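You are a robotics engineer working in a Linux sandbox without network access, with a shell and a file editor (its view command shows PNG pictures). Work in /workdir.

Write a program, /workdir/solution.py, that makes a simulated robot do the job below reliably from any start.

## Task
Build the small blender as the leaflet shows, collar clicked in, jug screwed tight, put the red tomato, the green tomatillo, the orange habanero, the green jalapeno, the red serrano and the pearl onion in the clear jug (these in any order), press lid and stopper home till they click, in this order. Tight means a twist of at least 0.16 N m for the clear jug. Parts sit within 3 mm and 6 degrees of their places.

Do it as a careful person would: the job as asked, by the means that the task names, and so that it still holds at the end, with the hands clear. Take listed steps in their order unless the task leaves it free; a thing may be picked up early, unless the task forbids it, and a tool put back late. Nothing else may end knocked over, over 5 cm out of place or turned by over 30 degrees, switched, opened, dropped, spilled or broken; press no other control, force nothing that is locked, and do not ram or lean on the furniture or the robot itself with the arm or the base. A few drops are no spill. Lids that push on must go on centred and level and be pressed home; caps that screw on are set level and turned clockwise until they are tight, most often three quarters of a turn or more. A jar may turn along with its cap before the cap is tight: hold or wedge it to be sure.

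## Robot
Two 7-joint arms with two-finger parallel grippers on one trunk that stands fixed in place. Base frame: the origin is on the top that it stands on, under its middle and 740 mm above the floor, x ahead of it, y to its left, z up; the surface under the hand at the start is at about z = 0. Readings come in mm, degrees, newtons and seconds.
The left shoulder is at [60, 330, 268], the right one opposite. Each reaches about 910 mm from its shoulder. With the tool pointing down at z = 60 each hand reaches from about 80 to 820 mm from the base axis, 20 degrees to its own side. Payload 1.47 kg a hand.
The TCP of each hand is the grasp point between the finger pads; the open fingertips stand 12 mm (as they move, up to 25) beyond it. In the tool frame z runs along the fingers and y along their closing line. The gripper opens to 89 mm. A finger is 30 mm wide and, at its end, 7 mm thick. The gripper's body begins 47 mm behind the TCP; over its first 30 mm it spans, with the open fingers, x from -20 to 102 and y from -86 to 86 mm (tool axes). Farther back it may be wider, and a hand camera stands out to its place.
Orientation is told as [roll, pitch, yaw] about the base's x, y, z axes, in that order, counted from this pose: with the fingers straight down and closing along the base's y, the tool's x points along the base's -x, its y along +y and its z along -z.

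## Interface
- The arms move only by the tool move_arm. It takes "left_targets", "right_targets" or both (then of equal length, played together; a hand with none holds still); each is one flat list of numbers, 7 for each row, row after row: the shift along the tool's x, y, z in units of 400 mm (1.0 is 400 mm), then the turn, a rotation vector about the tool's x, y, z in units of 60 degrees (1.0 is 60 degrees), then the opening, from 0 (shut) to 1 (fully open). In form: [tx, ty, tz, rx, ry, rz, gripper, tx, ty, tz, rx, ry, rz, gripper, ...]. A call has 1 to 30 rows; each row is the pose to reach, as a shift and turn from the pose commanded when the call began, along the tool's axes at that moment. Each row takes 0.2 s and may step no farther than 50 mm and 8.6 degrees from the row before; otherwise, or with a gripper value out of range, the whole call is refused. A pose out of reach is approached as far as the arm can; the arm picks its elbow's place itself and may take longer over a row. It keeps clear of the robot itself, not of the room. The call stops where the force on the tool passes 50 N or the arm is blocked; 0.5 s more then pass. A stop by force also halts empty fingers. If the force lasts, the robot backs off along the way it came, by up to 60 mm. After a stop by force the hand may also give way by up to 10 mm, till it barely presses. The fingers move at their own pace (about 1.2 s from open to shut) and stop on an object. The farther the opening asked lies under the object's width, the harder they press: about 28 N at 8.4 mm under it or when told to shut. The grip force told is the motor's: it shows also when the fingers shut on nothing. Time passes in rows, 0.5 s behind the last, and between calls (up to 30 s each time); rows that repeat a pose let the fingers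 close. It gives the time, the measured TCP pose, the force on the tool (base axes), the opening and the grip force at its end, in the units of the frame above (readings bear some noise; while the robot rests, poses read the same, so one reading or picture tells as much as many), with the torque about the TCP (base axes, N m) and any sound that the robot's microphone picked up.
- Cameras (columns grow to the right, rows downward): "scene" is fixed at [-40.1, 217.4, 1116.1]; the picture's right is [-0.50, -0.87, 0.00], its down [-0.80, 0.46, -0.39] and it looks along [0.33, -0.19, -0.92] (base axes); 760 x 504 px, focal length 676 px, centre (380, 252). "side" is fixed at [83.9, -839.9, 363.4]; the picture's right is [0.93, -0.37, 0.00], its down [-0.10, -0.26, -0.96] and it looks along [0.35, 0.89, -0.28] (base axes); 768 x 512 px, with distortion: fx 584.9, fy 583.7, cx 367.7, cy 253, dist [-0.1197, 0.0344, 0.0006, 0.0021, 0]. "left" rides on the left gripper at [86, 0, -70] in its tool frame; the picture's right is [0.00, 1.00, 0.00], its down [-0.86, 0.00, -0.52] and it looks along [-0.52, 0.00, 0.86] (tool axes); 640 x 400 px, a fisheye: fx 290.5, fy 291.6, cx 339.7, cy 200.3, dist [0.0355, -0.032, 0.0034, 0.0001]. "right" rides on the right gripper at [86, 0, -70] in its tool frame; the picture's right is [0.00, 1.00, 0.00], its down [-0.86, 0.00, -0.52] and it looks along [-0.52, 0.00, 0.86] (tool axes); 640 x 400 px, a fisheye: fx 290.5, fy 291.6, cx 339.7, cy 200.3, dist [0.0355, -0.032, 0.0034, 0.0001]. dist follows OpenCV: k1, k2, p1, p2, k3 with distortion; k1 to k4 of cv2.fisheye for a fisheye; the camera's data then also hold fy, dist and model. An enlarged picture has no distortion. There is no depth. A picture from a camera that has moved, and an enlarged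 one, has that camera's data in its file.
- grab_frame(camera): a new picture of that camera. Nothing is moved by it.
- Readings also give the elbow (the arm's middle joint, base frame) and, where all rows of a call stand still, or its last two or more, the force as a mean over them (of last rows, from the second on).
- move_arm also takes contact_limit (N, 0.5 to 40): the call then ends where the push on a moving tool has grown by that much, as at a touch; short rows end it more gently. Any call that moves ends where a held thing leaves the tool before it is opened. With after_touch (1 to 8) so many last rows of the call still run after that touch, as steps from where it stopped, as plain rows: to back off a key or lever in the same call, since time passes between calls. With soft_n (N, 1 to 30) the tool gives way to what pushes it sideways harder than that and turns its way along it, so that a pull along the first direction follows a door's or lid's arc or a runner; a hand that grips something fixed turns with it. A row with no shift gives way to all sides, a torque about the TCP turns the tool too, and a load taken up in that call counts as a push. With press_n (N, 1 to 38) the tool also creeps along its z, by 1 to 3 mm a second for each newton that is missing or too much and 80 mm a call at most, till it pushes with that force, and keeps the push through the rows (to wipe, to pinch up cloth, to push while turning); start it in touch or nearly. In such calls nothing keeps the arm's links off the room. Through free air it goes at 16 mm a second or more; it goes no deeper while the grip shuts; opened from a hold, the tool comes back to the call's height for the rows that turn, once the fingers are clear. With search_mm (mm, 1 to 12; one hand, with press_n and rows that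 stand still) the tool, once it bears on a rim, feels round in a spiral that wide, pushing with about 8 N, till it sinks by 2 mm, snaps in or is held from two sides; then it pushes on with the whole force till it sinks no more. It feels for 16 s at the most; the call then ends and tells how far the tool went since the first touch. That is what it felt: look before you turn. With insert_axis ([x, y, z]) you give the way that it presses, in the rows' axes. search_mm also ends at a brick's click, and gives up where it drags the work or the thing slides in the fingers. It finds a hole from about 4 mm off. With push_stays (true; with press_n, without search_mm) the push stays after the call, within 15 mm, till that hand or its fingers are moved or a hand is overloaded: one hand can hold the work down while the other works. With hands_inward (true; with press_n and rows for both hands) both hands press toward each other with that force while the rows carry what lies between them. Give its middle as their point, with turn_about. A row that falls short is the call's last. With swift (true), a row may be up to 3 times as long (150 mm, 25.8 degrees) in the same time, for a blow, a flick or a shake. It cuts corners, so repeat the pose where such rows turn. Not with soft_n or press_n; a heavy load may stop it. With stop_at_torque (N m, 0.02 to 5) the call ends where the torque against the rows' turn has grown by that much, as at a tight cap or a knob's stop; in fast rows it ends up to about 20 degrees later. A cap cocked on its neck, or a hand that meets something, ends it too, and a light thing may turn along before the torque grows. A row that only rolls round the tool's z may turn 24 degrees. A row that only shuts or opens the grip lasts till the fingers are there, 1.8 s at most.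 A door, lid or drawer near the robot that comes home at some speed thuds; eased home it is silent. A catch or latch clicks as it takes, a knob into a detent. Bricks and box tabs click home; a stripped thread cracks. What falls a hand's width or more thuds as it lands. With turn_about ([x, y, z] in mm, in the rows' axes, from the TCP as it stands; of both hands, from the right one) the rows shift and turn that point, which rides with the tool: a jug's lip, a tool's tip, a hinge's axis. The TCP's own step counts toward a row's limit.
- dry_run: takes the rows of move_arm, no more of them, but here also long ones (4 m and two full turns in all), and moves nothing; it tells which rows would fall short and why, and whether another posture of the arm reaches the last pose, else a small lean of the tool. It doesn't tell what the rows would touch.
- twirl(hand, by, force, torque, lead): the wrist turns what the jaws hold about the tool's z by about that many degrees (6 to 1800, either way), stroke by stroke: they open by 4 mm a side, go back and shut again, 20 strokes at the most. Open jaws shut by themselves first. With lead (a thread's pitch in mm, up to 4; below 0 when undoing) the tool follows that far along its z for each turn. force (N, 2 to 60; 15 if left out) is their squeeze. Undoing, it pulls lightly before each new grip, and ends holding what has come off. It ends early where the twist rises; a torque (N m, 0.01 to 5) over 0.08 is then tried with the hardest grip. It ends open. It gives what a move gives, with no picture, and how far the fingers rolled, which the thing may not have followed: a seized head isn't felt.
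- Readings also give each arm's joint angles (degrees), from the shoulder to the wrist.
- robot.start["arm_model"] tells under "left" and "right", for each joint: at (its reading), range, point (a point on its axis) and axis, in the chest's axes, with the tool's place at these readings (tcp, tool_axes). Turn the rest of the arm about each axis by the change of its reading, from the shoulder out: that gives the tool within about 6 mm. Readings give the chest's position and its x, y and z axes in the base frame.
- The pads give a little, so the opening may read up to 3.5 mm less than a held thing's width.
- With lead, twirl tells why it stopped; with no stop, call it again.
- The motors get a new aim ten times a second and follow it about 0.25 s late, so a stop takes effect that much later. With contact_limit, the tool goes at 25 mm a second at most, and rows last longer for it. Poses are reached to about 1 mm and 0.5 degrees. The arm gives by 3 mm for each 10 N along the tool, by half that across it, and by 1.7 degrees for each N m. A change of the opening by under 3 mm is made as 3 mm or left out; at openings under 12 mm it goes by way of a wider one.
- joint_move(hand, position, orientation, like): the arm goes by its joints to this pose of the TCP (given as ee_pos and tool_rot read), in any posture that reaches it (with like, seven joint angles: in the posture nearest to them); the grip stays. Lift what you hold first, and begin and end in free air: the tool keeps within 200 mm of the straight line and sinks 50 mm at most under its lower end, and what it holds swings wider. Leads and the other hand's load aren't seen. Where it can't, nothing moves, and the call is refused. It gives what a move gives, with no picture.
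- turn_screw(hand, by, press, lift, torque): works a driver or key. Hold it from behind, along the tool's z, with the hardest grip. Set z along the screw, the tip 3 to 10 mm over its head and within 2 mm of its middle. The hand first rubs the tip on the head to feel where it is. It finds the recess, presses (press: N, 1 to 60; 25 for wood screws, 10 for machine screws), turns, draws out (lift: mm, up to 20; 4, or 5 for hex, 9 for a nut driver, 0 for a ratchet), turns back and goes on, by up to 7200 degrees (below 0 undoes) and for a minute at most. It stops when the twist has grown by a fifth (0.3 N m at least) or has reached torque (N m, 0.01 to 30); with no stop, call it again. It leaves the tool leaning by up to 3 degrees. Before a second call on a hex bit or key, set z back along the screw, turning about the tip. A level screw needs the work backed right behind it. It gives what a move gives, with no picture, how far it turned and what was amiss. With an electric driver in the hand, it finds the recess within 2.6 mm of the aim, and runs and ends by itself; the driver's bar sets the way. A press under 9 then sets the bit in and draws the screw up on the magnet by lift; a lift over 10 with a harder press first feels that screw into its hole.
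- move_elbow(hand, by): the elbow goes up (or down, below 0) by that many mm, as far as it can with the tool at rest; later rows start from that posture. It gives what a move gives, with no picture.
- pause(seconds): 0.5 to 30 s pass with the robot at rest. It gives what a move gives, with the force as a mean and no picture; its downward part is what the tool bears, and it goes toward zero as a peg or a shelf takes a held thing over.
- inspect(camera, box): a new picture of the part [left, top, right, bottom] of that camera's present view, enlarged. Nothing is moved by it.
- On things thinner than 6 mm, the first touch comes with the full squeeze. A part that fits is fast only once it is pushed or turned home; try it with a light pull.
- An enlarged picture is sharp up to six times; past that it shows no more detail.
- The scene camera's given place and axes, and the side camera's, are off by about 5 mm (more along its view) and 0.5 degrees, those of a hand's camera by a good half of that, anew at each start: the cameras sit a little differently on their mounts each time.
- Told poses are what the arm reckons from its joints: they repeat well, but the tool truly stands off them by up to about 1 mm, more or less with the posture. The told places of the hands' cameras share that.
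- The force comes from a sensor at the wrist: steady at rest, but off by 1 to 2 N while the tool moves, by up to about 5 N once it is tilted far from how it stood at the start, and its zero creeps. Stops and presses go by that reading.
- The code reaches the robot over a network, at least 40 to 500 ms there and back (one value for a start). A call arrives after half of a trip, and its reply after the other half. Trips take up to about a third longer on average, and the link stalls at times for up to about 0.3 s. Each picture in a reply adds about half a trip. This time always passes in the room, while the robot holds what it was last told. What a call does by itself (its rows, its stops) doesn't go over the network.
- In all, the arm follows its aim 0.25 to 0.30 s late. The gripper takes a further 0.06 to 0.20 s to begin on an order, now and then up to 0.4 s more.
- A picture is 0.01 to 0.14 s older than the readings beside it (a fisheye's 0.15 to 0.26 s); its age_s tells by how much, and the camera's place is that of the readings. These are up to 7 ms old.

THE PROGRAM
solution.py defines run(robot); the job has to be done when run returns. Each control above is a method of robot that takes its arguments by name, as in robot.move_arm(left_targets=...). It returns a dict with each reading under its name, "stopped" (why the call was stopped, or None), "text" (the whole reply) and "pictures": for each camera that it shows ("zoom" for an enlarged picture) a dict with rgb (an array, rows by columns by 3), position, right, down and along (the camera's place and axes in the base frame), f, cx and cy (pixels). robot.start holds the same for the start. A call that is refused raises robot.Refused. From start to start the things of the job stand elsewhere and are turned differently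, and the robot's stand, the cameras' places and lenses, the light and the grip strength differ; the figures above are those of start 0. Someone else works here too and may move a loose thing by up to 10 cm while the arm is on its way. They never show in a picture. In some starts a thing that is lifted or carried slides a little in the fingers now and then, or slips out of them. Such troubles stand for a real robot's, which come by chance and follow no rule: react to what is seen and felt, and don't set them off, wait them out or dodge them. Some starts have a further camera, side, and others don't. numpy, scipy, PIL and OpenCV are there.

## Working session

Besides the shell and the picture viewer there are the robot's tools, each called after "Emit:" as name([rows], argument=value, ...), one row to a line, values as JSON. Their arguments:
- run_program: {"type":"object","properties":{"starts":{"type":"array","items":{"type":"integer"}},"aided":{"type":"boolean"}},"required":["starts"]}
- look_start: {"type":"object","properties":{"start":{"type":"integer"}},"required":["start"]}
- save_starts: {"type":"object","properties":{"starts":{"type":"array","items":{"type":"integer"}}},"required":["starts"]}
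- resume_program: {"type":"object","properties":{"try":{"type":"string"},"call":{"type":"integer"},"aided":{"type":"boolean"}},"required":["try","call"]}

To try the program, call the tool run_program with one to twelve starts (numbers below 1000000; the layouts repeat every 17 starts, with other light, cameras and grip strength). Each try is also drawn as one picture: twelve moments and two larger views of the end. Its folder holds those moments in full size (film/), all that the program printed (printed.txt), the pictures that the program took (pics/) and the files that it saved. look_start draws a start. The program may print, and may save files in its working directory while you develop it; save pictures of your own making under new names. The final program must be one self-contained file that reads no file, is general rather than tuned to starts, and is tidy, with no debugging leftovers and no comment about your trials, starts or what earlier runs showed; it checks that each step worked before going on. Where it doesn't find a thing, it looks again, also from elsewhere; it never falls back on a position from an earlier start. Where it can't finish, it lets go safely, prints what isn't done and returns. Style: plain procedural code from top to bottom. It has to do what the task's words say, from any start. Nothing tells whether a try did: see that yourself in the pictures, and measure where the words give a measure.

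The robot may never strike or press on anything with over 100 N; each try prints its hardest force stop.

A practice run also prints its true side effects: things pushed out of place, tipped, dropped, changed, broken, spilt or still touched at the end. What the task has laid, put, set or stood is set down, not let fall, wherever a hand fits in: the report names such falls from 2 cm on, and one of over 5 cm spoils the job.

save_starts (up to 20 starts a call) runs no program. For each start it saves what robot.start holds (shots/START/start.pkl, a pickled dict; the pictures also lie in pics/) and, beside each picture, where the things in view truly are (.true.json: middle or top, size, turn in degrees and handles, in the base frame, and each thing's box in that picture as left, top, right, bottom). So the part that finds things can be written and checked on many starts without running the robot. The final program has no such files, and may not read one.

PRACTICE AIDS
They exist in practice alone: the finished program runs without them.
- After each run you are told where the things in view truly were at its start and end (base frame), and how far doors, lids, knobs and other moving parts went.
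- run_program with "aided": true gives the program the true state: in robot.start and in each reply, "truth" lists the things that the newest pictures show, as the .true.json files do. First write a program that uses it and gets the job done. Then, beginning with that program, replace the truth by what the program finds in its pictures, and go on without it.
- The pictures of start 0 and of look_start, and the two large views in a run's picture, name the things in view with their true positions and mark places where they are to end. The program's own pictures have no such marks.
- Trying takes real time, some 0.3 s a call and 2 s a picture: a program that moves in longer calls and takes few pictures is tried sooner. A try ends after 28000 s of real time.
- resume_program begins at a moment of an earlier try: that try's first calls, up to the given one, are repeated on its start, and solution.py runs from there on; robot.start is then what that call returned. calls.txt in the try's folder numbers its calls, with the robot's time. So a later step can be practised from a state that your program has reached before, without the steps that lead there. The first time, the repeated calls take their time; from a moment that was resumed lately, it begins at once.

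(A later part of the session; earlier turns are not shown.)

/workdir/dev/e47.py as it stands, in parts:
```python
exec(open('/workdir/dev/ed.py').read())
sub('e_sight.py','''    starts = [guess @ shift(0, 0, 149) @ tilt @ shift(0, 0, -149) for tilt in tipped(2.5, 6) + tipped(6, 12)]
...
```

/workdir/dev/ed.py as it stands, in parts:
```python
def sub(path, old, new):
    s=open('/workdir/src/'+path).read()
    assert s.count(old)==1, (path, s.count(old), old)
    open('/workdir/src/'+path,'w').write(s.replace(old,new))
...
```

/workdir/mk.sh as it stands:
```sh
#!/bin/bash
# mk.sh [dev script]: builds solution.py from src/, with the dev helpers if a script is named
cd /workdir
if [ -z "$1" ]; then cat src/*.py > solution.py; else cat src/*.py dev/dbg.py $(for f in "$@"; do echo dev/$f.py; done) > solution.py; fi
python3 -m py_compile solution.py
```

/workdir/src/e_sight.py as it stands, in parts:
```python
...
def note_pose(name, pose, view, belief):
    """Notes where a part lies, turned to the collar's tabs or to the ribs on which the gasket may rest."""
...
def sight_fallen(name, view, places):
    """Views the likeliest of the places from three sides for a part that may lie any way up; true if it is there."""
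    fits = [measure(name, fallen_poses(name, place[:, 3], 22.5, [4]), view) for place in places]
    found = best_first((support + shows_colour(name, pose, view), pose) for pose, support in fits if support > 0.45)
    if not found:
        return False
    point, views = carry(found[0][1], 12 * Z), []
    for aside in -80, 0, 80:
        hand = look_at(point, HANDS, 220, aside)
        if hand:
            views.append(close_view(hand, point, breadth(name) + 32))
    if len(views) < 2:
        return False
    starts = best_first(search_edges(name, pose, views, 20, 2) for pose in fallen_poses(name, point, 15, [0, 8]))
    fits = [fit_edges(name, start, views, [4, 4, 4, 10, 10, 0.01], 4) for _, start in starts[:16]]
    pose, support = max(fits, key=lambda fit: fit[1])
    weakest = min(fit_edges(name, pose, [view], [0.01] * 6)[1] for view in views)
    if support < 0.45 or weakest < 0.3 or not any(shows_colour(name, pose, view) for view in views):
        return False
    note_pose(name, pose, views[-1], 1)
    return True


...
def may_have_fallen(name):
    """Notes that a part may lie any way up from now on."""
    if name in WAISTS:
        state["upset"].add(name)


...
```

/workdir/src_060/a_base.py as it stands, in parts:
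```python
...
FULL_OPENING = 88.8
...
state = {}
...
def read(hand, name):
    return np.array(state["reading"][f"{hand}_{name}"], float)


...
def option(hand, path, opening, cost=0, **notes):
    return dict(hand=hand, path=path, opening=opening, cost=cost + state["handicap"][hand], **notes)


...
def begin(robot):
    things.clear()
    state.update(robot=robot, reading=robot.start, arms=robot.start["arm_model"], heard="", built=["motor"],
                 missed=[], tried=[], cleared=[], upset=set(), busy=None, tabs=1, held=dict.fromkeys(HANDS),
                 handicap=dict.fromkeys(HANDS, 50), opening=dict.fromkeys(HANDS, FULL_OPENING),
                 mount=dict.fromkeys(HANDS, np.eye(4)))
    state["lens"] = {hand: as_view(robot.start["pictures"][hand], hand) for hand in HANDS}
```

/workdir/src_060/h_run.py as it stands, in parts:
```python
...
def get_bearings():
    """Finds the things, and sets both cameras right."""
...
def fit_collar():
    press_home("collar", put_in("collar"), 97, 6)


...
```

```bash
cd /workdir && cat src/f_pick.py
```

```text
# ---------------------------------------------------------------- picking up

# How high on a thing the fingertips go, its width there, and the opening to come with.
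GRIPS = {
    "motor": (94.5, 76, FULL_OPENING),
    "collar": (13, 58, 72), "rotor": (26, 13, 30), "gasket": (-5, 5.7, 14), "jug": (0, 9.3, 36),
    "lid": (14, 45.3, 62), "stopper": (13, 37, 54), "tomato": (3, 39.5, 60), "tomatillo": (3, 34.6, 56),
    "onion": (3, 33, 54), "habanero": (2, 27.3, 50), "jalapeno": (1, 19.6, 44), "serrano": (1, 14.6, 40),
}


def grips(name):
    """The tool poses, in a thing's frame, by which it can be held, each with a cost.

    The jug is pinched by its rim, the gasket by its wall with the fingers' corners down between the ribs.
    """
    height, width, _ = GRIPS[name]
    if name == "jug":
        rim = shift(48, 0, 149) @ turn(Y, 6.5) @ shift(0, 0, -4)
        return [(turn(Z, around) @ rim @ turn(X, lean) @ downward(heading),
                 ((abs(lean) - 45) / 10) ** 2 + 3 * (lean * heading > 0))
                for around in range(40, 321, 10) for lean in (-55, -45, -35, 35, 45, 55) for heading in (90, -90)]
    if name == "gasket":
        on_ribs, corner = things[name][2, 3] > 11, shift(15, 0, -tip_reach(width))
        return [(turn(Z, heading) @ shift(0, side * 21.3, height) @ downward(0, pitch) @ corner,
                 (45 - pitch) / 5 + 20 * (on_ribs and heading % 180 > 0))
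                for heading in range(0, 360, 20) for side in (1, -1) for pitch in (35, 45)]
    headings = (0, 180) if name in ("jalapeno", "serrano") else range(0, 360, 15)
    climb, corner = (0.22, 0) if name in VEGETABLES else (0.07, 10)
    return [(shift(0, 0, height + climb * abs(pitch)) @ downward(heading, pitch)
             @ shift(np.clip(pitch / 2, -corner, corner), 0, -tip_reach(width)), abs(pitch) / 2.5)
            for heading in headings for pitch in (0, -10, 10, -20, 20, -30, 30)]


def way_in(name, grip):
    """The poses through which the tool comes to a grip: to look from, just short of it, and the grip."""
    pose = things[name] @ grip
    near = pose @ shift(0, 0, -45) if name == "jug" else shift(22 * things[name][:3, 2]) @ pose
    return [shift(0, 0, 80 if name == "jug" else 48) @ near, near, pose]


def ways_to_grip(name):
    """The ways to a thing, dearer where the hand would then have a hard time at the blender."""
    choices = [(grip, cost) for grip, cost in grips(name) if (things[name] @ grip)[2, 2] < -0.35]
    options = []
    for hand in HANDS:
        for grip, cost in choices:
            path = way_in(name, grip)
            askew = 0 if name == "jug" else 60 * path[-1][2, 1] ** 2
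            options.append(option(hand, [above(hand, path[0]), *path], GRIPS[name][2], cost + askew, grip=grip))
    options = rank(options, [name])
    options = [way for hand in HANDS for way in [way for way in options if way["hand"] == hand][:6]]
    for way in options:
        onward = rank(ways_to_seat(name, way["hand"], np.linalg.inv(way["grip"])), [name, *state["built"]])
        way["cost"] += onward[0]["total"] if onward else np.inf
    return options


def steady_grip(hand):
    """Waits until the fingers are at rest, and gives their force."""
    readings = []
    for _ in range(8):
        wait(hand, 2)
        readings.append((read(hand, "grip_width"), read(hand, "grasp_force")))
        if len(readings) > 2 and all(np.ptp(readings[-3:], axis=0) < (0.7, 1.5)):
            break
    return np.mean(readings[-3:], axis=0)[1]


def squeeze_gently(hand, width):
    """Closes on soft food of about that width until it is just held; a step under 3 mm needs a run-up."""
    opening = width + 1.5
    for _ in range(7):
        if state["opening"][hand] - opening < 3.1:
            set_opening(hand, opening + 5)
        set_opening(hand, opening)
        pressure = steady_grip(hand)
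        if pressure > 3.3:
            break
        opening -= 3.2 if pressure < 0.7 and opening > width else max(0.5, (5 - pressure) / 2.5)


def has_hold(hand, name):
    if name in VEGETABLES:
        return read(hand, "grasp_force") > 2
    return abs(read(hand, "grip_width") - GRIPS[name][1]) < (4.5 if name == "jug" else 3)


def hangs_loose(name, hand):
    """Whether the hand has the jug and its rim has slid out to the fingertips."""
    return name == "jug" and read(hand, "grip_width") < GRIPS[name][1] - 1.6


def keep_hold(hand):
    """Closes further on food that has settled in the fingers, and raises Slipped if the hand is empty."""
    load = state["held"][hand]
    if load[0] in VEGETABLES and read(hand, "grasp_force") < 1.5:
        state["held"][hand] = None
        set_opening(hand, state["opening"][hand] - 3.1)
        state["held"][hand] = load
    if read(hand, "grasp_force") < 1.5 or read(hand, "grip_width") < 2:
        raise Slipped


def take(name, hand, grip):
    """From above a thing, goes down, grips it and lifts it; true if the hand then has it."""
    height, width, opening = GRIPS[name]
    set_opening(hand, opening)
    _, near, pose = way_in(name, grip)
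    if not settle(hand, near, 0.5):
        return False
    if name in VEGETABLES:
        touch(hand, shift(0, 0, -height - 16) @ pose)
        ground = tool(hand)[2, 3] - pose[2, 3] + 8 + height + tip_reach(width) - tip_reach(opening)
        if ground > 13:
            return False
        move(hand, shift(0, 0, ground - 8) @ pose, hold=1)
        squeeze_gently(hand, width)
    else:
        if touch(hand, pose) and np.linalg.norm((tool(hand) - pose)[:3, 3]) > {"jug": 8, "gasket": 7.5}.get(name, 3):
            return False
        set_opening(hand, 0)
    if not has_hold(hand, name):
        return False
    origin = tool(hand)
    if not (nudge(hand, 15 * Z, pace=5) and has_hold(hand, name)):
        touch(hand, origin)
        return False
    if name not in ("gasket", "jug", *state["upset"]):
        state["cleared"].append(things[name])
    lift(name, hand, origin)
    return True


def lift(name, hand, origin):
    """Notes that the hand holds a thing, which it gripped in that pose, and lifts it clear."""
    state["origin"] = origin
    state["held"][hand] = name, relative(origin, things.pop(name))
    nudge(hand, 110 * Z, pace=20)


def let_go(hand, opening):
    state["held"][hand] = None
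    set_opening(hand, opening)


def back_off(name, hand):
    """Lets go of a thing, or of nothing after a miss, and takes the hand up."""
    let_go(hand, GRIPS[name][2])
    withdraw(hand)


def withdraw(hand):
    """Backs the empty hand out along its fingers and opens it in free air."""
    move(hand, tool(hand) @ shift(0, 0, -60), 15)
    rise(hand)
    set_opening(hand, FULL_OPENING)


def ways_to_fallen(name):
    """The ways to grip a fallen part across its level diameter, each with the pitch at which to set it down."""
    height, width, _ = WAISTS[name]
    pose, options = things[name], []
    for heading in bearing(pose[:3, 2]) + np.arange(0, 360, 15):
        ahead, aside, up = carry(turn(Z, -heading), pose[:3, 2])
        tilt = np.degrees(np.arctan2(ahead, up))
        for pitch in range(-35, 66, 10) if abs(aside) < 0.15 else ():
            ending = np.clip(pitch + tilt, -30, 68)
            cost = ((pitch + tilt - ending) / 15) ** 2 + (pitch / 30) ** 2
            tips = shift(carry(pose, height * Z)) @ downward(heading, pitch) @ shift(0, 0, 5)
            tips[2, 3] = max(tips[2, 3], lowest(name, pose) + 15 * abs(tips[2, 0]) + 1)
            grip = tips @ shift(0, 0, -tip_reach(width))
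            path = [shift(0, 0, 90) @ grip, shift(0, 0, 40) @ grip, grip]
            options += [option(hand, [above(hand, grip), *path], width + 30, cost, ending=ending) for hand in HANDS]
    return options


def set_down(name, hand, pitch):
    """Sets a held part down with the hand at that pitch, where something has been cleared away or else where it lay."""
    held, opening, options = state["held"][hand][1], read(hand, "grip_width") + 12, []
    for place, cost in [(place, 0) for place in state["cleared"]] + [(state["origin"] @ held, 20)]:
        for heading in range(0, 360, 15):
            part = downward(heading, pitch) @ held
            pose = shift((place - part @ shift(12 * Z))[:2, 3], 8 - lowest(name, part)) @ downward(heading, pitch)
            path = [above(hand, pose, 300), shift(0, 0, 90) @ pose, shift(0, 0, 25) @ pose, pose]
            options.append(option(hand, path, opening, cost))
    way = start_on(options)
    if not way:
        return put_back(hand)
    if move(hand, way["path"][1]) and move(hand, way["path"][2], 15):
        touch(hand, shift(0, 0, -11) @ way["path"][3])
    things[name] = tool(hand) @ held
    let_go(hand, opening)
    nudge(hand, 70 * Z, pace=10)
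    withdraw(hand)


def turn_up(name):
    """Turns a fallen part toward upright, by as much as the hand can lean: about a quarter turn."""
    way = start_on(ways_to_fallen(name), [name])
    if not way:
        state["missed"].append((name, middle_of(name)))
        del things[name]
        return
    hand, (_, high, near, grip) = way["hand"], way["path"]
    state["tried"].append(way)
    set_opening(hand, way["opening"])
    if move(hand, high) and settle(hand, near, 0.5):
        touch(hand, grip)
    if tool(hand)[2, 3] < grip[2, 3] + 4 and set_opening(hand, 0) > WAISTS[name][1] - 4:
        lift(name, hand, tool(hand))
        set_down(name, hand, way["ending"])
    else:
        set_opening(hand, way["opening"])
        withdraw(hand)


def pick_up(name):
    """Finds a thing, stands it on its foot if it has fallen over, and lifts it; gives the hand that holds it."""
    for _ in range(8):
        locate(name)
        if name in state["upset"] and slant(things[name]) > WAISTS[name][2]:
            turn_up(name)
            continue
        way = start_on(ways_to_grip(name), [name])
        if not way:
            continue
        hand = way["hand"]
        state["tried"].append(way)
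        if move(hand, way["path"][1]) and sight_closely(name, hand):
            grip = min((grip for grip, _ in grips(name)),
                       key=lambda grip: np.linalg.norm((things[name] @ grip - way["path"][-1]) * [50, 50, 50, 1]))
            if take(name, hand, grip):
                return hand
        state["missed"].append((name, middle_of(name)))
        back_off(name, hand)
    raise Trouble(f"the {name} couldn't be picked up")


def put_back(hand):
    """Sets what a hand still holds down where it came from."""
    name, held = state["held"][hand]
    hover = shift(0, 0, 40) @ state["origin"]
    try:
        if start_on([option(hand, [above(hand, hover), hover], GRIPS[name][1])]):
            move(hand, hover)
        touch(hand, placed(tool(hand), [*tool(hand)[:2, 3], state["origin"][2, 3] - 5]))
    except Slipped:
        may_have_fallen(name)
    things[name] = state["origin"] @ held
    let_go(hand, max(GRIPS[name][2], read(hand, "grip_width") + 8))
    withdraw(hand)


def awkwardness(pose):
    """By how much a place is too near to one of the shoulders or too far from it."""
    distances = [apart(pose[:, 3], shoulder(hand)) for hand in HANDS]
    return max(250 - min(distances), max(distances) - 650, 0)


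def slide_back(hands):
    """If the motor unit has been put where the arms can't work on it, slides it by its socket to where it stood."""
    if awkwardness(things["motor"]) < awkwardness(state["stand"]) + 15:
        return
    by = shift((state["stand"] - things["motor"])[:2, 3], 0)
    if np.linalg.norm(by[:3, 3]) > 150 or "jug" in state["built"]:
        return
    options = []
    for grip, cost in grips("motor"):
        _, near, pose = way_in("motor", grip)
        cost += 20 * (pose[:3, 0] @ unit(by[:3, 3])) ** 2
        options += [option(hand, [above(hand, near), near, pose, by @ pose], FULL_OPENING, cost) for hand in hands]
    way = start_on(options, state["built"])
    if not way:
        return
    hand, (_, near, pose, _) = way["hand"], way["path"]
    if settle(hand, near, 0.5) and not touch(hand, pose):
        if abs(set_opening(hand, 0) - GRIPS["motor"][1]) < 5:
            move(hand, by @ shift(0, 0, 2) @ tool(hand), 5)
            nudge(hand, -2 * Z)
            move_blender(tool(hand)[:3, 3] - pose[:3, 3])
        set_opening(hand, FULL_OPENING)
    withdraw(hand)
    find_blender([hand])
```

```bash
cd /workdir && cat src/g_place.py src/h_run.py
```

```text
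# ---------------------------------------------------------------- setting in place

# Heights over the table of a part's foot: when let go, when just clear of its seat, and while it is lined up.
SEATS = {"collar": (93, 106, 135), "rotor": (86, 104, 135), "gasket": (116, 132, 152), "jug": (109, 115, 130),
         "lid": (247, 257, 315), "stopper": (266, 278, 305)}
RIM_HEIGHT = 254


def seat_for(name, held, yaw):
    """The tool's pose when a thing is where it is to be let go.

    The fingers don't fit into the collar, so the gasket's free side is dipped down to its seat.
    """
    if name in VEGETABLES:
        return shift(axis_point(RIM_HEIGHT - 29)) @ downward(yaw)
    centre = axis_point(SEATS[name][0])
    pose = shift(centre) @ turn(Z, yaw + bearing(things["motor"][:3, 0])) @ np.linalg.inv(held)
    if name == "gasket":
        free = unit(pose[:3, 1] * [1, 1, 0]) * np.sign(held[1, 3])
        pose = shift(centre - 22.4 * free) @ turn(np.cross(Z, free), 16) @ shift(24 * free - centre) @ pose
    return pose


def orbited(pose, by):
    centre = axis_point(pose[2, 3])
    return shift(centre) @ turn(Z, by) @ shift(-centre) @ pose


def ways_to_seat(name, hand, held):
    options, height = [], 270 if name in ("collar", "rotor", "gasket") else TRAVEL_HEIGHT
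    for yaw in (0, 180) if name == "collar" else range(0, 360, 15):
        pose = seat_for(name, held, yaw)
        hover = shift(0, 0, 90 if name in VEGETABLES else SEATS[name][2] - SEATS[name][0]) @ pose
        path = [above(hand, hover, height), hover, pose] + [orbited(pose, by) for by in (-35, -70) if name == "jug"]
        options.append(option(hand, path, GRIPS[name][1], yaw=yaw))
    return options


def bring(name, hand, checked):
    """Carries a thing over its seat, and gives the way taken and the tool's pose for letting go, or None.

    With checked, the other hand has just measured the blender, so it may be hidden from this one.
    """
    way = start_on(ways_to_seat(name, hand, state["held"][hand][1]), state["built"])
    before = axis_point(0)
    if not way or hangs_loose(name, hand) or not (name == "jug" or sight_blender(hand, 110) or checked):
        return None
    if apart(axis_point(0), before) > 5:
        return None
    state["tried"].append(way)
    if not move(hand, shift(0, 0, 25) @ way["path"][1]) or touch(hand, way["path"][1], 6):
        return None
    if not (sight_hanging_jug(hand) if name == "jug" else sight_blender(hand, 5) or checked):
        return None
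    if name not in (*VEGETABLES, "jug"):
        sight_load(hand)
    return seat_for(name, state["held"][hand][1], way["yaw"])


def feel_in(name, hand, height):
    """Slides a part round a widening spiral under a light push until the tool has sunk below that height."""
    axes, centre = tool(hand)[:3, :3], carry(np.linalg.inv(tool(hand)), axis_point(SEATS[name][0]))
    angles = np.arange(73) * np.pi / 6
    offsets = 0.1 * angles[:, None] * np.transpose([np.cos(angles), np.sin(angles), 0 * angles]) @ axes
    wiggles = 7 * np.sin(0.8 * angles) * (name == "collar")
    for first in range(0, 72, 6):
        if tool(hand)[2, 3] < height:
            break
        rows = [row(hand, shift(offsets[i] - offsets[first]) @ turn(axes[2], wiggles[i] - wiggles[first]))
                for i in range(first + 1, first + 7)]
        play(hand, rows, turn_about=centre.tolist(), insert_axis=(-axes[2]).tolist(), press_n=2, soft_n=3)
    return tool(hand)[2, 3] < height


def lower(name, hand, goal):
    """Lowers a thing into its place, feeling for the way in if it lands on an edge; true once it is in."""
    if name in VEGETABLES:
        move(hand, shift(0, 0, 60) @ goal)
        touch(hand, goal, 4)
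        return tool(hand)[2, 3] < goal[2, 3] + 15
    rest, clear, hover = SEATS[name]
    state["heard"] = ""
    ready = shift(0, 0, clear - rest) @ goal
    if not move(hand, shift(0, 0, hover - rest) @ goal, 15) or touch(hand, ready, 6) or not settle(hand, ready):
        return False
    touched = touch(hand, shift(0, 0, rest - clear - 6) @ tool(hand))
    if name == "gasket":
        return tool(hand)[2, 3] < goal[2, 3] + 10
    if not (touched and feel_in(name, hand, goal[2, 3] + (1.7 if name == "jug" else 2.5))):
        return False
    return name != "jug" or catch_thread(hand)


def release(name, hand):
    """Lets go of a thing that is in its place."""
    if name in VEGETABLES:
        let_go(hand, state["opening"][hand] + 6)
    else:
        yaw = bearing((tool(hand) @ state["held"][hand][1])[:3, 0])
        things[name] = shift(axis_point(SEATS[name][0] - 1)) @ turn(Z, yaw)
        nudge(hand, 0.5 * Z)
        let_go(hand, GRIPS[name][1] + {"gasket": 3.5, "jug": 22}.get(name, 11))
    state["built"].append(name)


def put_in(name):
    """Takes a thing to its place in the blender and lets go of it there; gives the hand, still at that place.

    A thing that won't go in, or that hangs loose, is put back and gripped afresh.
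    """
    for _ in range(5):
        try:
            hand, lost = pick_up(name), False
            for _ in range(4):
                if hangs_loose(name, hand):
                    break
                if lost:
                    find_blender([other(hand)])
                    slide_back([other(hand)])
                goal = bring(name, hand, lost)
                lost = goal is None
                if goal is not None and lower(name, hand, goal):
                    release(name, hand)
                    return hand
            put_back(hand)
        except Slipped:
            hand = next(hand for hand in HANDS if state["held"][hand])
            fall, source = (pose @ state["held"][hand][1] for pose in (tool(hand), state["origin"]))
            if name in VEGETABLES and apart(fall[:, 3], axis_point(0)) < 25:
                release(name, hand)
                return hand
            print(f"The {name} slipped out of the hand.")
            state["spotted"][name] = [(2, shift(pose[:2, 3], 20)) for pose in (fall, source)]
            may_have_fallen(name)
            back_off(name, hand)
    raise Trouble(f"the {name} didn't get into its place")


def sight_gasket(hand):
    """Looks into the collar and gives the gasket's pose."""
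    for aside in 0, 50, -50:
        view = look_at(axis_point(100), [hand], 170, aside, 5) and sight_blender(hand, 8)
        if view:
            hanging = [shift(axis_point(106)) @ tilt @ shift(0, 0, -2) for tilt in tipped(12, 8)[1:]]
            pose, support = measure("gasket", [shift(axis_point(100)), *hanging], view, 1.5, 1.5)
            if support > 0.3:
                return pose
        else:
            find_blender([hand])
    raise Trouble("the gasket doesn't show in the collar")


def tamp_gasket(pose):
    """Presses the raised side of a hanging gasket down with the corner of one fingertip; gives the hand."""
    options = []
    for aside in range(-75, 76, 15):
        for side in 1, -1:
            tip = (shift(axis_point(103)) @ turn(Z, bearing(-pose[:3, 2]) + aside - side * 90)
                   @ shift(-2.5, side * 29.5, 0) @ downward(0, 35) @ shift(15, 0, -tip_reach(12)))
            options += [option(hand, [above(hand, tip), shift(0, 0, 40) @ tip, tip], 12, (aside / 15) ** 2)
                        for hand in HANDS]
    way = start_on(options, state["built"])
    if not way:
        raise Trouble("the gasket hangs out of reach")
    hand, (_, over, tip) = way["hand"], way["path"]
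    state["tried"].append(way)
    set_opening(hand, 12)
    move(hand, over)
    settle(hand, shift(0, 0, 15) @ tip)
    touch(hand, tip)
    wait(hand, 10, press_n=13, insert_axis=(-tip[2, :3]).tolist())
    move(hand, over, 8)
    withdraw(hand)
    return hand


def press_home(name, hand, height, opening):
    """Presses a part's face at that height down with the fingertips, harder step by step, until it clicks."""
    heading = bearing(tool(hand)[:3, 0])
    nudge(hand, 30 * Z, pace=10)
    set_opening(hand, opening)
    for off in 0, 40, -40:
        pose = shift(axis_point(height + tip_reach(opening))) @ downward(heading + off)
        move(hand, shift(0, 0, 28) @ pose)
        settle(hand, shift(0, 0, 8) @ pose)
        touch(hand, shift(0, 0, -2) @ pose)
        for push in range(6, 37, 5):
            wait(hand, 4, press_n=push, soft_n=2)
            if "snap" in state["heard"] or "click" in state["heard"]:
                return withdraw(hand)
        nudge(hand, 28 * Z, pace=5)
    raise Trouble(f"the {name} didn't click home")


# ---------------------------------------------------------------- screwing the jug on

def twist(hand):
    """The torque with which the jug resists a clockwise turn, in N m, plus the sensor's offset."""
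    lever = (tool(hand)[:3, 3] - axis_point(RIM_HEIGHT)) / 1000
    return (read(hand, "ft_torque") + np.cross(lever, force(hand)))[2]


def orbit(hand, by, **options):
    """Turns the held jug about its axis while pressing it down lightly; gives how far the hand turned."""
    start = tool(hand)
    up, count = start[2, :3], int(abs(by) / 4.01) + 1
    rows = [row(hand, turn(up, by * min(i / count, 1))) for i in range(1, count + 4)]
    centre = carry(np.linalg.inv(start), axis_point(112))
    play(hand, rows, turn_about=centre.tolist(), insert_axis=(-up).tolist(), press_n=2, **options)
    return rotation_of(tool(hand) @ np.linalg.inv(start))[2]


def catch_thread(hand):
    """Gives the jug a first part turn and tries it with a light pull; true if the thread holds it."""
    turned = sum(orbit(hand, -20, soft_n=2, stop_at_torque=0.2) for _ in range(3))
    pose = tool(hand)
    if touch(hand, shift(0, 0, 7) @ pose, 4):
        move(hand, pose, 2, hold=1)
        return True
    move(hand, orbited(tool(hand), -turned / 2))
    move(hand, orbited(tool(hand), -turned / 2))
    return False


def rim_pinch(around, heading):
    return things["jug"] @ turn(Z, around) @ shift(49.8, 0, 147.3) @ turn(Y, 5) @ downward(heading)


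def stroke(hand):
    """Pinches the jug's wall and turns it clockwise as far as the arm goes; true once it is tight.

    It is tight when the twist is far over what is asked, or has been well over it for a good part of the stroke.
    """
    wait(hand)
    offset, rest, turned, twists = twist(hand), force(hand), 0, [0]
    if not 3 < set_opening(hand, 0) < 9:
        return False
    while turned < (130 if twists[-1] < 0.1 else 160) and len(twists) < 45:
        if twists[-1] < 0.1 and np.linalg.norm((force(hand) - rest)[:2]) > 3:
            wait(hand, 4, soft_n=1)
        by = orbit(hand, -10 if twists[-1] < 0.1 else -3)
        things["jug"] = shift(0, 0, max(by / 55, 104 - things["jug"][2, 3])) @ orbited(things["jug"], by)
        turned -= by
        twists.append(twist(hand) - offset)
        if min(twists[-2:]) > 0.38 or np.sum(np.greater(twists, 0.2)) > 7:
            return True
    return False


def screw_tight():
    """Turns the jug clockwise by its rim, stroke by stroke, until the twist shows that it is tight."""
    for _ in range(7):
        options = []
        for around in range(40, 321, 20):
            for heading in 90, -90:
                pose = rim_pinch(around, heading)
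                path = [shift(0, 0, 70) @ pose, *(orbited(pose, -by) for by in range(0, 141, 35))]
                options += [option(hand, [above(hand, path[0]), *path], 30, pinch=(around, heading)) for hand in HANDS]
        way = start_on(options, state["built"])
        hand, before = way and way["hand"], axis_point(0)
        if not (way and sight_blender(hand, 110) and apart(axis_point(0), before) < 10
                and move(hand, way["path"][1]) and sight_blender(hand, 8)):
            find_blender(HANDS)
            continue
        set_opening(hand, 30)
        settle(hand, shift(0, 0, 25) @ rim_pinch(*way["pinch"]), 0.6)
        tight = not touch(hand, rim_pinch(*way["pinch"])) and stroke(hand)
        set_opening(hand, 30)
        withdraw(hand)
        if tight:
            things["jug"][2, 3] = 104
            return
    raise Trouble("the jug didn't come tight")


# ---------------------------------------------------------------- the job

def get_bearings():
    """Finds the things, and sets both cameras right."""
    for hand in HANDS:
        rise(hand)
    survey()
    stands = leads("motor")
    locate("motor")
    state["stand"] = min(stands or [things["motor"]], key=lambda place: apart(place[:, 3], axis_point(0)))
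    for name in LOOKS:
        assume(name)
    for attempt in range(9):
        waiting = sorted(filter(state["handicap"].get, HANDS), key=lambda hand: apart(shoulder(hand), axis_point(0)))
        if len(waiting) < 2:
            slide_back(HANDS)
        if not waiting:
            break
        hand = waiting[-1] if attempt % 3 == 2 else waiting[0]
        if calibrate(hand):
            state["handicap"][hand] = 0
        else:
            locate("motor")
    if len(waiting) == 2:
        raise Trouble("the motor unit couldn't be measured")
    locate("jug")


def fit_collar():
    press_home("collar", put_in("collar"), 97, 6)


def fit_rotor():
    withdraw(put_in("rotor"))


def fit_gasket():
    hand = put_in("gasket")
    nudge(hand, 40 * Z, pace=8)
    withdraw(hand)
    state["tried"].clear()
    for _ in range(10):
        pose = sight_gasket(hand)
        if slant(pose) < 6 and pose[2, 3] < 102.5:
            return
        hand = tamp_gasket(pose)
    raise Trouble("the gasket wouldn't lie flat")


def fit_jug():
    withdraw(put_in("jug"))
    screw_tight()


def add_vegetable(name):
    withdraw(put_in(name))


def fit_lid():
    press_home("lid", put_in("lid"), 260, 62)


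def fit_stopper():
    press_home("stopper", put_in("stopper"), 290, 6)


def run(robot):
    begin(robot)
    steps = [
        ("looking the table over", get_bearings),
        ("clicking the collar in", fit_collar),
        ("setting the rotor in", fit_rotor),
        ("laying the gasket in", fit_gasket),
        ("screwing the jug on", fit_jug),
        *((f"putting the {name} in", lambda name=name: add_vegetable(name)) for name in VEGETABLES),
        ("pressing the lid home", fit_lid),
        ("pressing the stopper home", fit_stopper),
    ]
    try:
        while steps:
            state["tried"].clear()
            steps[0][1]()
            steps.pop(0)
        print("The blender is built, filled and closed.")
    except (Trouble, robot.Refused) as trouble:
        print(f"Stopped because {trouble}. Not done: {', '.join(what for what, _ in steps)}.")
    for hand in HANDS:
        if state["held"][hand]:
            put_back(hand)
        park(hand)
```

```bash
cd /workdir && python3 - <<'EOF'
exec(open('dev/ed.py').read())
sub('src/e_sight.py','''for view in views):
        return False
    note_pose(name, pose, views[-1], 1)''','''for view in views):
        state["tried"] += [option(view["hand"], [view["tool"]], FULL_OPENING) for view in views]
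        return False
    note_pose(name, pose, views[-1], 1)''')
EOF
grep -n 'state\["tried"\] +=' src/*.py; cat src/b_view.py
cat > dev/e52.py <<'EOF'


def run(robot):
    begin(robot)
    get_bearings()
    state["tried"].clear()
    may_have_fallen("collar")
    fit_collar()
    print('collar in')
EOF
./mk.sh log e52
```

```text
# ---------------------------------------------------------------- pictures

def as_view(picture, hand):
    """A picture with its camera's pose in the frame of the tool that carries it."""
    camera = shift(picture["position"])
    camera[:3, :3] = np.transpose([picture["right"], picture["down"], picture["along"]])
    return dict(picture, hand=hand, tool=tool(hand), camera=relative(tool(hand), camera),
                width=float(read(hand, "grip_width")), load=state["held"][hand])


def eye(view):
    return view["tool"] @ state["mount"][view["hand"]] @ view["camera"]


def project(view, points):
    x, y, z = np.moveaxis(carry(np.linalg.inv(eye(view)), points), -1, 0)
    if view.get("model") == "fisheye":
        off = np.hypot(x, y) + 1e-9
        angle = np.minimum(np.arctan2(off, z), 1.4)
        scale = angle * np.polyval([*view["dist"][::-1], 1], angle ** 2) / off
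    else:
        scale = 1 / np.maximum(z, 1)
    return np.stack([view["cx"] + view["f"] * x * scale, view["cy"] + view.get("fy", view["f"]) * y * scale], -1)


def wide_view(hand):
    wait(hand, 2)
    return as_view(call("grab_frame", camera=hand)["pictures"][hand], hand)


def close_view(hand, point, radius):
    """An enlarged picture of what lies within a radius of a point."""
    wait(hand, 2)
    lens = dict(state["lens"][hand], tool=tool(hand))
    corners = project(lens, point + radius * np.array([(1, 0), (-1, 0), (0, 1), (0, -1)]) @ eye(lens)[:3, :2].T)
    size = np.array(lens["rgb"].shape[1::-1])
    first = np.clip(corners.min(0), 0, size - 40)
    box = np.hstack([first, np.clip(corners.max(0), first + 40, size)])
    return as_view(call("inspect", camera=hand, box=box.round().astype(int).tolist())["pictures"]["zoom"], hand)


def viewpoint(point, heading, pitch, distance):
    """The tool pose from which the hand's camera looks straight at a point."""
    pose = downward(heading, pitch)
    return placed(pose, point - carry(pose, np.array([86, 0, -70]) + distance * np.array([-0.517, 0, 0.856])))Traceback (most recent call last):
  File "<stdin>", line 2, in <module>
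  File "<string>", line 2, in sub
FileNotFoundError: [Errno 2] No such file or directory: '/workdir/src/src/e_sight.py'
```

```bash
cd /workdir && python3 - <<'EOF'
exec(open('dev/ed.py').read())
sub('e_sight.py','''for view in views):
        return False
    note_pose(name, pose, views[-1], 1)''','''for view in views):
        state["tried"] += [option(view["hand"], [view["tool"]], FULL_OPENING) for view in views]
        return False
    note_pose(name, pose, views[-1], 1)''')
EOF
grep -n 'state\["tried"\] +=' src/*.py; ./mk.sh log e52
```

```text
src/e_sight.py:165:        state["tried"] += [option(view["hand"], [view["tool"]], FULL_OPENING) for view in views]
```

Emit:
run_program(starts=[254,220], aided=true)

```text
start 254: the program ran to its end; ended at 296 s after 143 calls; force stops 0; side effects: none; picture: runs/062_start254/film.png
truly, at the start (base frame, mm): teal motor unit middle [290.0, -216.0, 52.0], turned -160.0 degrees; steel rotor middle [454.0, -45.0, 27.0], turned -24.0 degrees; red gasket middle [288.0, 30.0, 18.0], turned -90.0 degrees; black jug collar middle [204.0, 12.0, 14.0], turned 177.0 degrees; clear jug middle [438.0, 185.0, 44.0], turned 8.0 degrees; red tomato middle [204.0, -438.0, 26.0], turned 115.0 degrees; mini jug top [410.0, 225.0, 50.0], turned 8.0 degrees; green tomatillo middle [185.0, -507.0, 23.0], turned 115.0 degrees; orange habanero middle [271.0, -456.0, 23.0], turned 115.0 degrees; green jalapeno middle [349.0, -476.0, 16.0], turned 173.0 degrees; red serrano middle [331.0, -545.0, 14.0], turned 154.0 degrees; pearl onion middle [253.0, -524.0, 24.0], turned 75.0 degrees; teal jug lid middle [191.0, -623.0, 22.0], turned -105.0 degrees; black lid stopper middle [321.0, -638.0, 20.0], turned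 -105.0 degrees; yellow prep board middle [370.0, 45.0, 10.0], turned -90.0 degrees; blender leaflet middle [620.0, -258.0, 133.0], turned -88.0 degrees
truly, at the end (base frame, mm): teal motor unit middle [290.0, -216.0, 52.0], turned -160.0 degrees; steel rotor middle [454.0, -45.0, 27.0], turned -24.0 degrees; red gasket middle [288.0, 30.0, 18.0], turned -90.0 degrees; black jug collar middle [291.0, -220.0, 102.0], turned -159.0 degrees; clear jug middle [438.0, 186.0, 44.0], turned 8.0 degrees; red tomato middle [204.0, -438.0, 26.0], turned 115.0 degrees; mini jug top [410.0, 226.0, 49.0], turned 8.0 degrees; green tomatillo middle [185.0, -507.0, 23.0], turned 115.0 degrees; orange habanero middle [271.0, -456.0, 23.0], turned 115.0 degrees; green jalapeno middle [349.0, -476.0, 16.0], turned 173.0 degrees; red serrano middle [331.0, -545.0, 14.0], turned 154.0 degrees; pearl onion middle [253.0, -524.0, 24.0], turned 75.0 degrees; teal jug lid middle [191.0, -623.0, 22.0], turned -105.0 degrees; black lid stopper middle [321.0, -638.0, 20.0], turned -105.0 degrees; striped tortilla cloth middle [330.0, 308.0, 18.0], its own corners [[436.0, 272.0, 4.0], [384.0, 352.0, 7.0], [282.0, 281.0, 8.0], [367.0, 304.0, 22.0]], 19% lying open
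truly, parts that move: window handle turns from 0 (shut) to 90 (open) degrees: 0 at the start, 0 to 0 on the way, 0 at the end
collar in

start 220: the program ran to its end; ended at 212 s after 132 calls; force stops 0; side effects: none; picture: runs/062_start220/film.png
truly, at the start (base frame, mm): teal motor unit middle [290.0, -216.0, 52.0], turned -160.0 degrees; steel rotor middle [454.0, -45.0, 27.0], turned -24.0 degrees; red gasket middle [288.0, 30.0, 18.0], turned -90.0 degrees; black jug collar middle [204.0, 12.0, 14.0], turned 177.0 degrees; clear jug middle [438.0, 185.0, 44.0], turned 8.0 degrees; red tomato middle [204.0, -438.0, 26.0], turned 115.0 degrees; mini jug top [410.0, 225.0, 50.0], turned 8.0 degrees; green tomatillo middle [185.0, -507.0, 23.0], turned 115.0 degrees; orange habanero middle [271.0, -456.0, 23.0], turned 115.0 degrees; green jalapeno middle [349.0, -476.0, 16.0], turned 173.0 degrees; red serrano middle [331.0, -545.0, 14.0], turned 154.0 degrees; pearl onion middle [253.0, -524.0, 24.0], turned 75.0 degrees; teal jug lid middle [191.0, -623.0, 22.0], turned -105.0 degrees; black lid stopper middle [321.0, -638.0, 20.0], turned -105.0 degrees; yellow prep board middle [370.0, 45.0, 10.0], turned -90.0 degrees; blender leaflet middle [620.0, -258.0, 133.0], turned -88.0 degrees
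truly, at the end (base frame, mm): teal motor unit middle [290.0, -216.0, 52.0], turned -160.0 degrees; steel rotor middle [454.0, -45.0, 27.0], turned -24.0 degrees; red gasket middle [288.0, 30.0, 18.0], turned -90.0 degrees; black jug collar middle [291.0, -220.0, 102.0], turned -161.0 degrees; clear jug middle [438.0, 186.0, 44.0], turned 8.0 degrees; red tomato middle [204.0, -438.0, 26.0], turned 115.0 degrees; mini jug top [410.0, 226.0, 49.0], turned 8.0 degrees; green tomatillo middle [185.0, -507.0, 23.0], turned 115.0 degrees; orange habanero middle [271.0, -456.0, 23.0], turned 115.0 degrees; green jalapeno middle [349.0, -476.0, 16.0], turned 173.0 degrees; red serrano middle [331.0, -545.0, 14.0], turned 154.0 degrees; pearl onion middle [253.0, -524.0, 24.0], turned 75.0 degrees; teal jug lid middle [191.0, -623.0, 22.0], turned -105.0 degrees; black lid stopper middle [321.0, -638.0, 20.0], turned -105.0 degrees; striped tortilla cloth middle [330.0, 308.0, 18.0], its own corners [[436.0, 272.0, 4.0], [384.0, 352.0, 7.0], [282.0, 281.0, 8.0], [367.0, 304.0, 22.0]], 19% lying open
collar in
```

```bash
cd /workdir && grep sight_fallen runs/062_start*/log.txt | cut -c1-140; ./mk.sh && awk 'length>120' solution.py | wc -l; grep -n -i "dev only\|truth\|pickle\|open(" solution.py; md5sum solution.py; rm -rf src_063; cp -r src src_063; python3 -m pyflakes solution.py 2>&1 | head
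```

```text
runs/062_start220/log.txt:   105           sight_fallen collar: #18 True err [ 0.04 -0.71 -0.18] tilt 6.4/6 yaw 13 TRUE collar [204.0, 12.0,
runs/062_start254/log.txt:   124           sight_fallen collar: #18 False err [ 6. -3.  4.] tilt 0.0/6 yaw 3 TRUE collar [204.0, 12.0, 14.0]
runs/062_start254/log.txt:   194           sight_fallen collar: #22 True err [-0.36 -1.29 -0.54] tilt 6.0/6 yaw -0 TRUE collar [204.0, 12.0,
0
1a2e07b2a04519142371940a3972e551  solution.py
python3.13: No module named pyflakes
```

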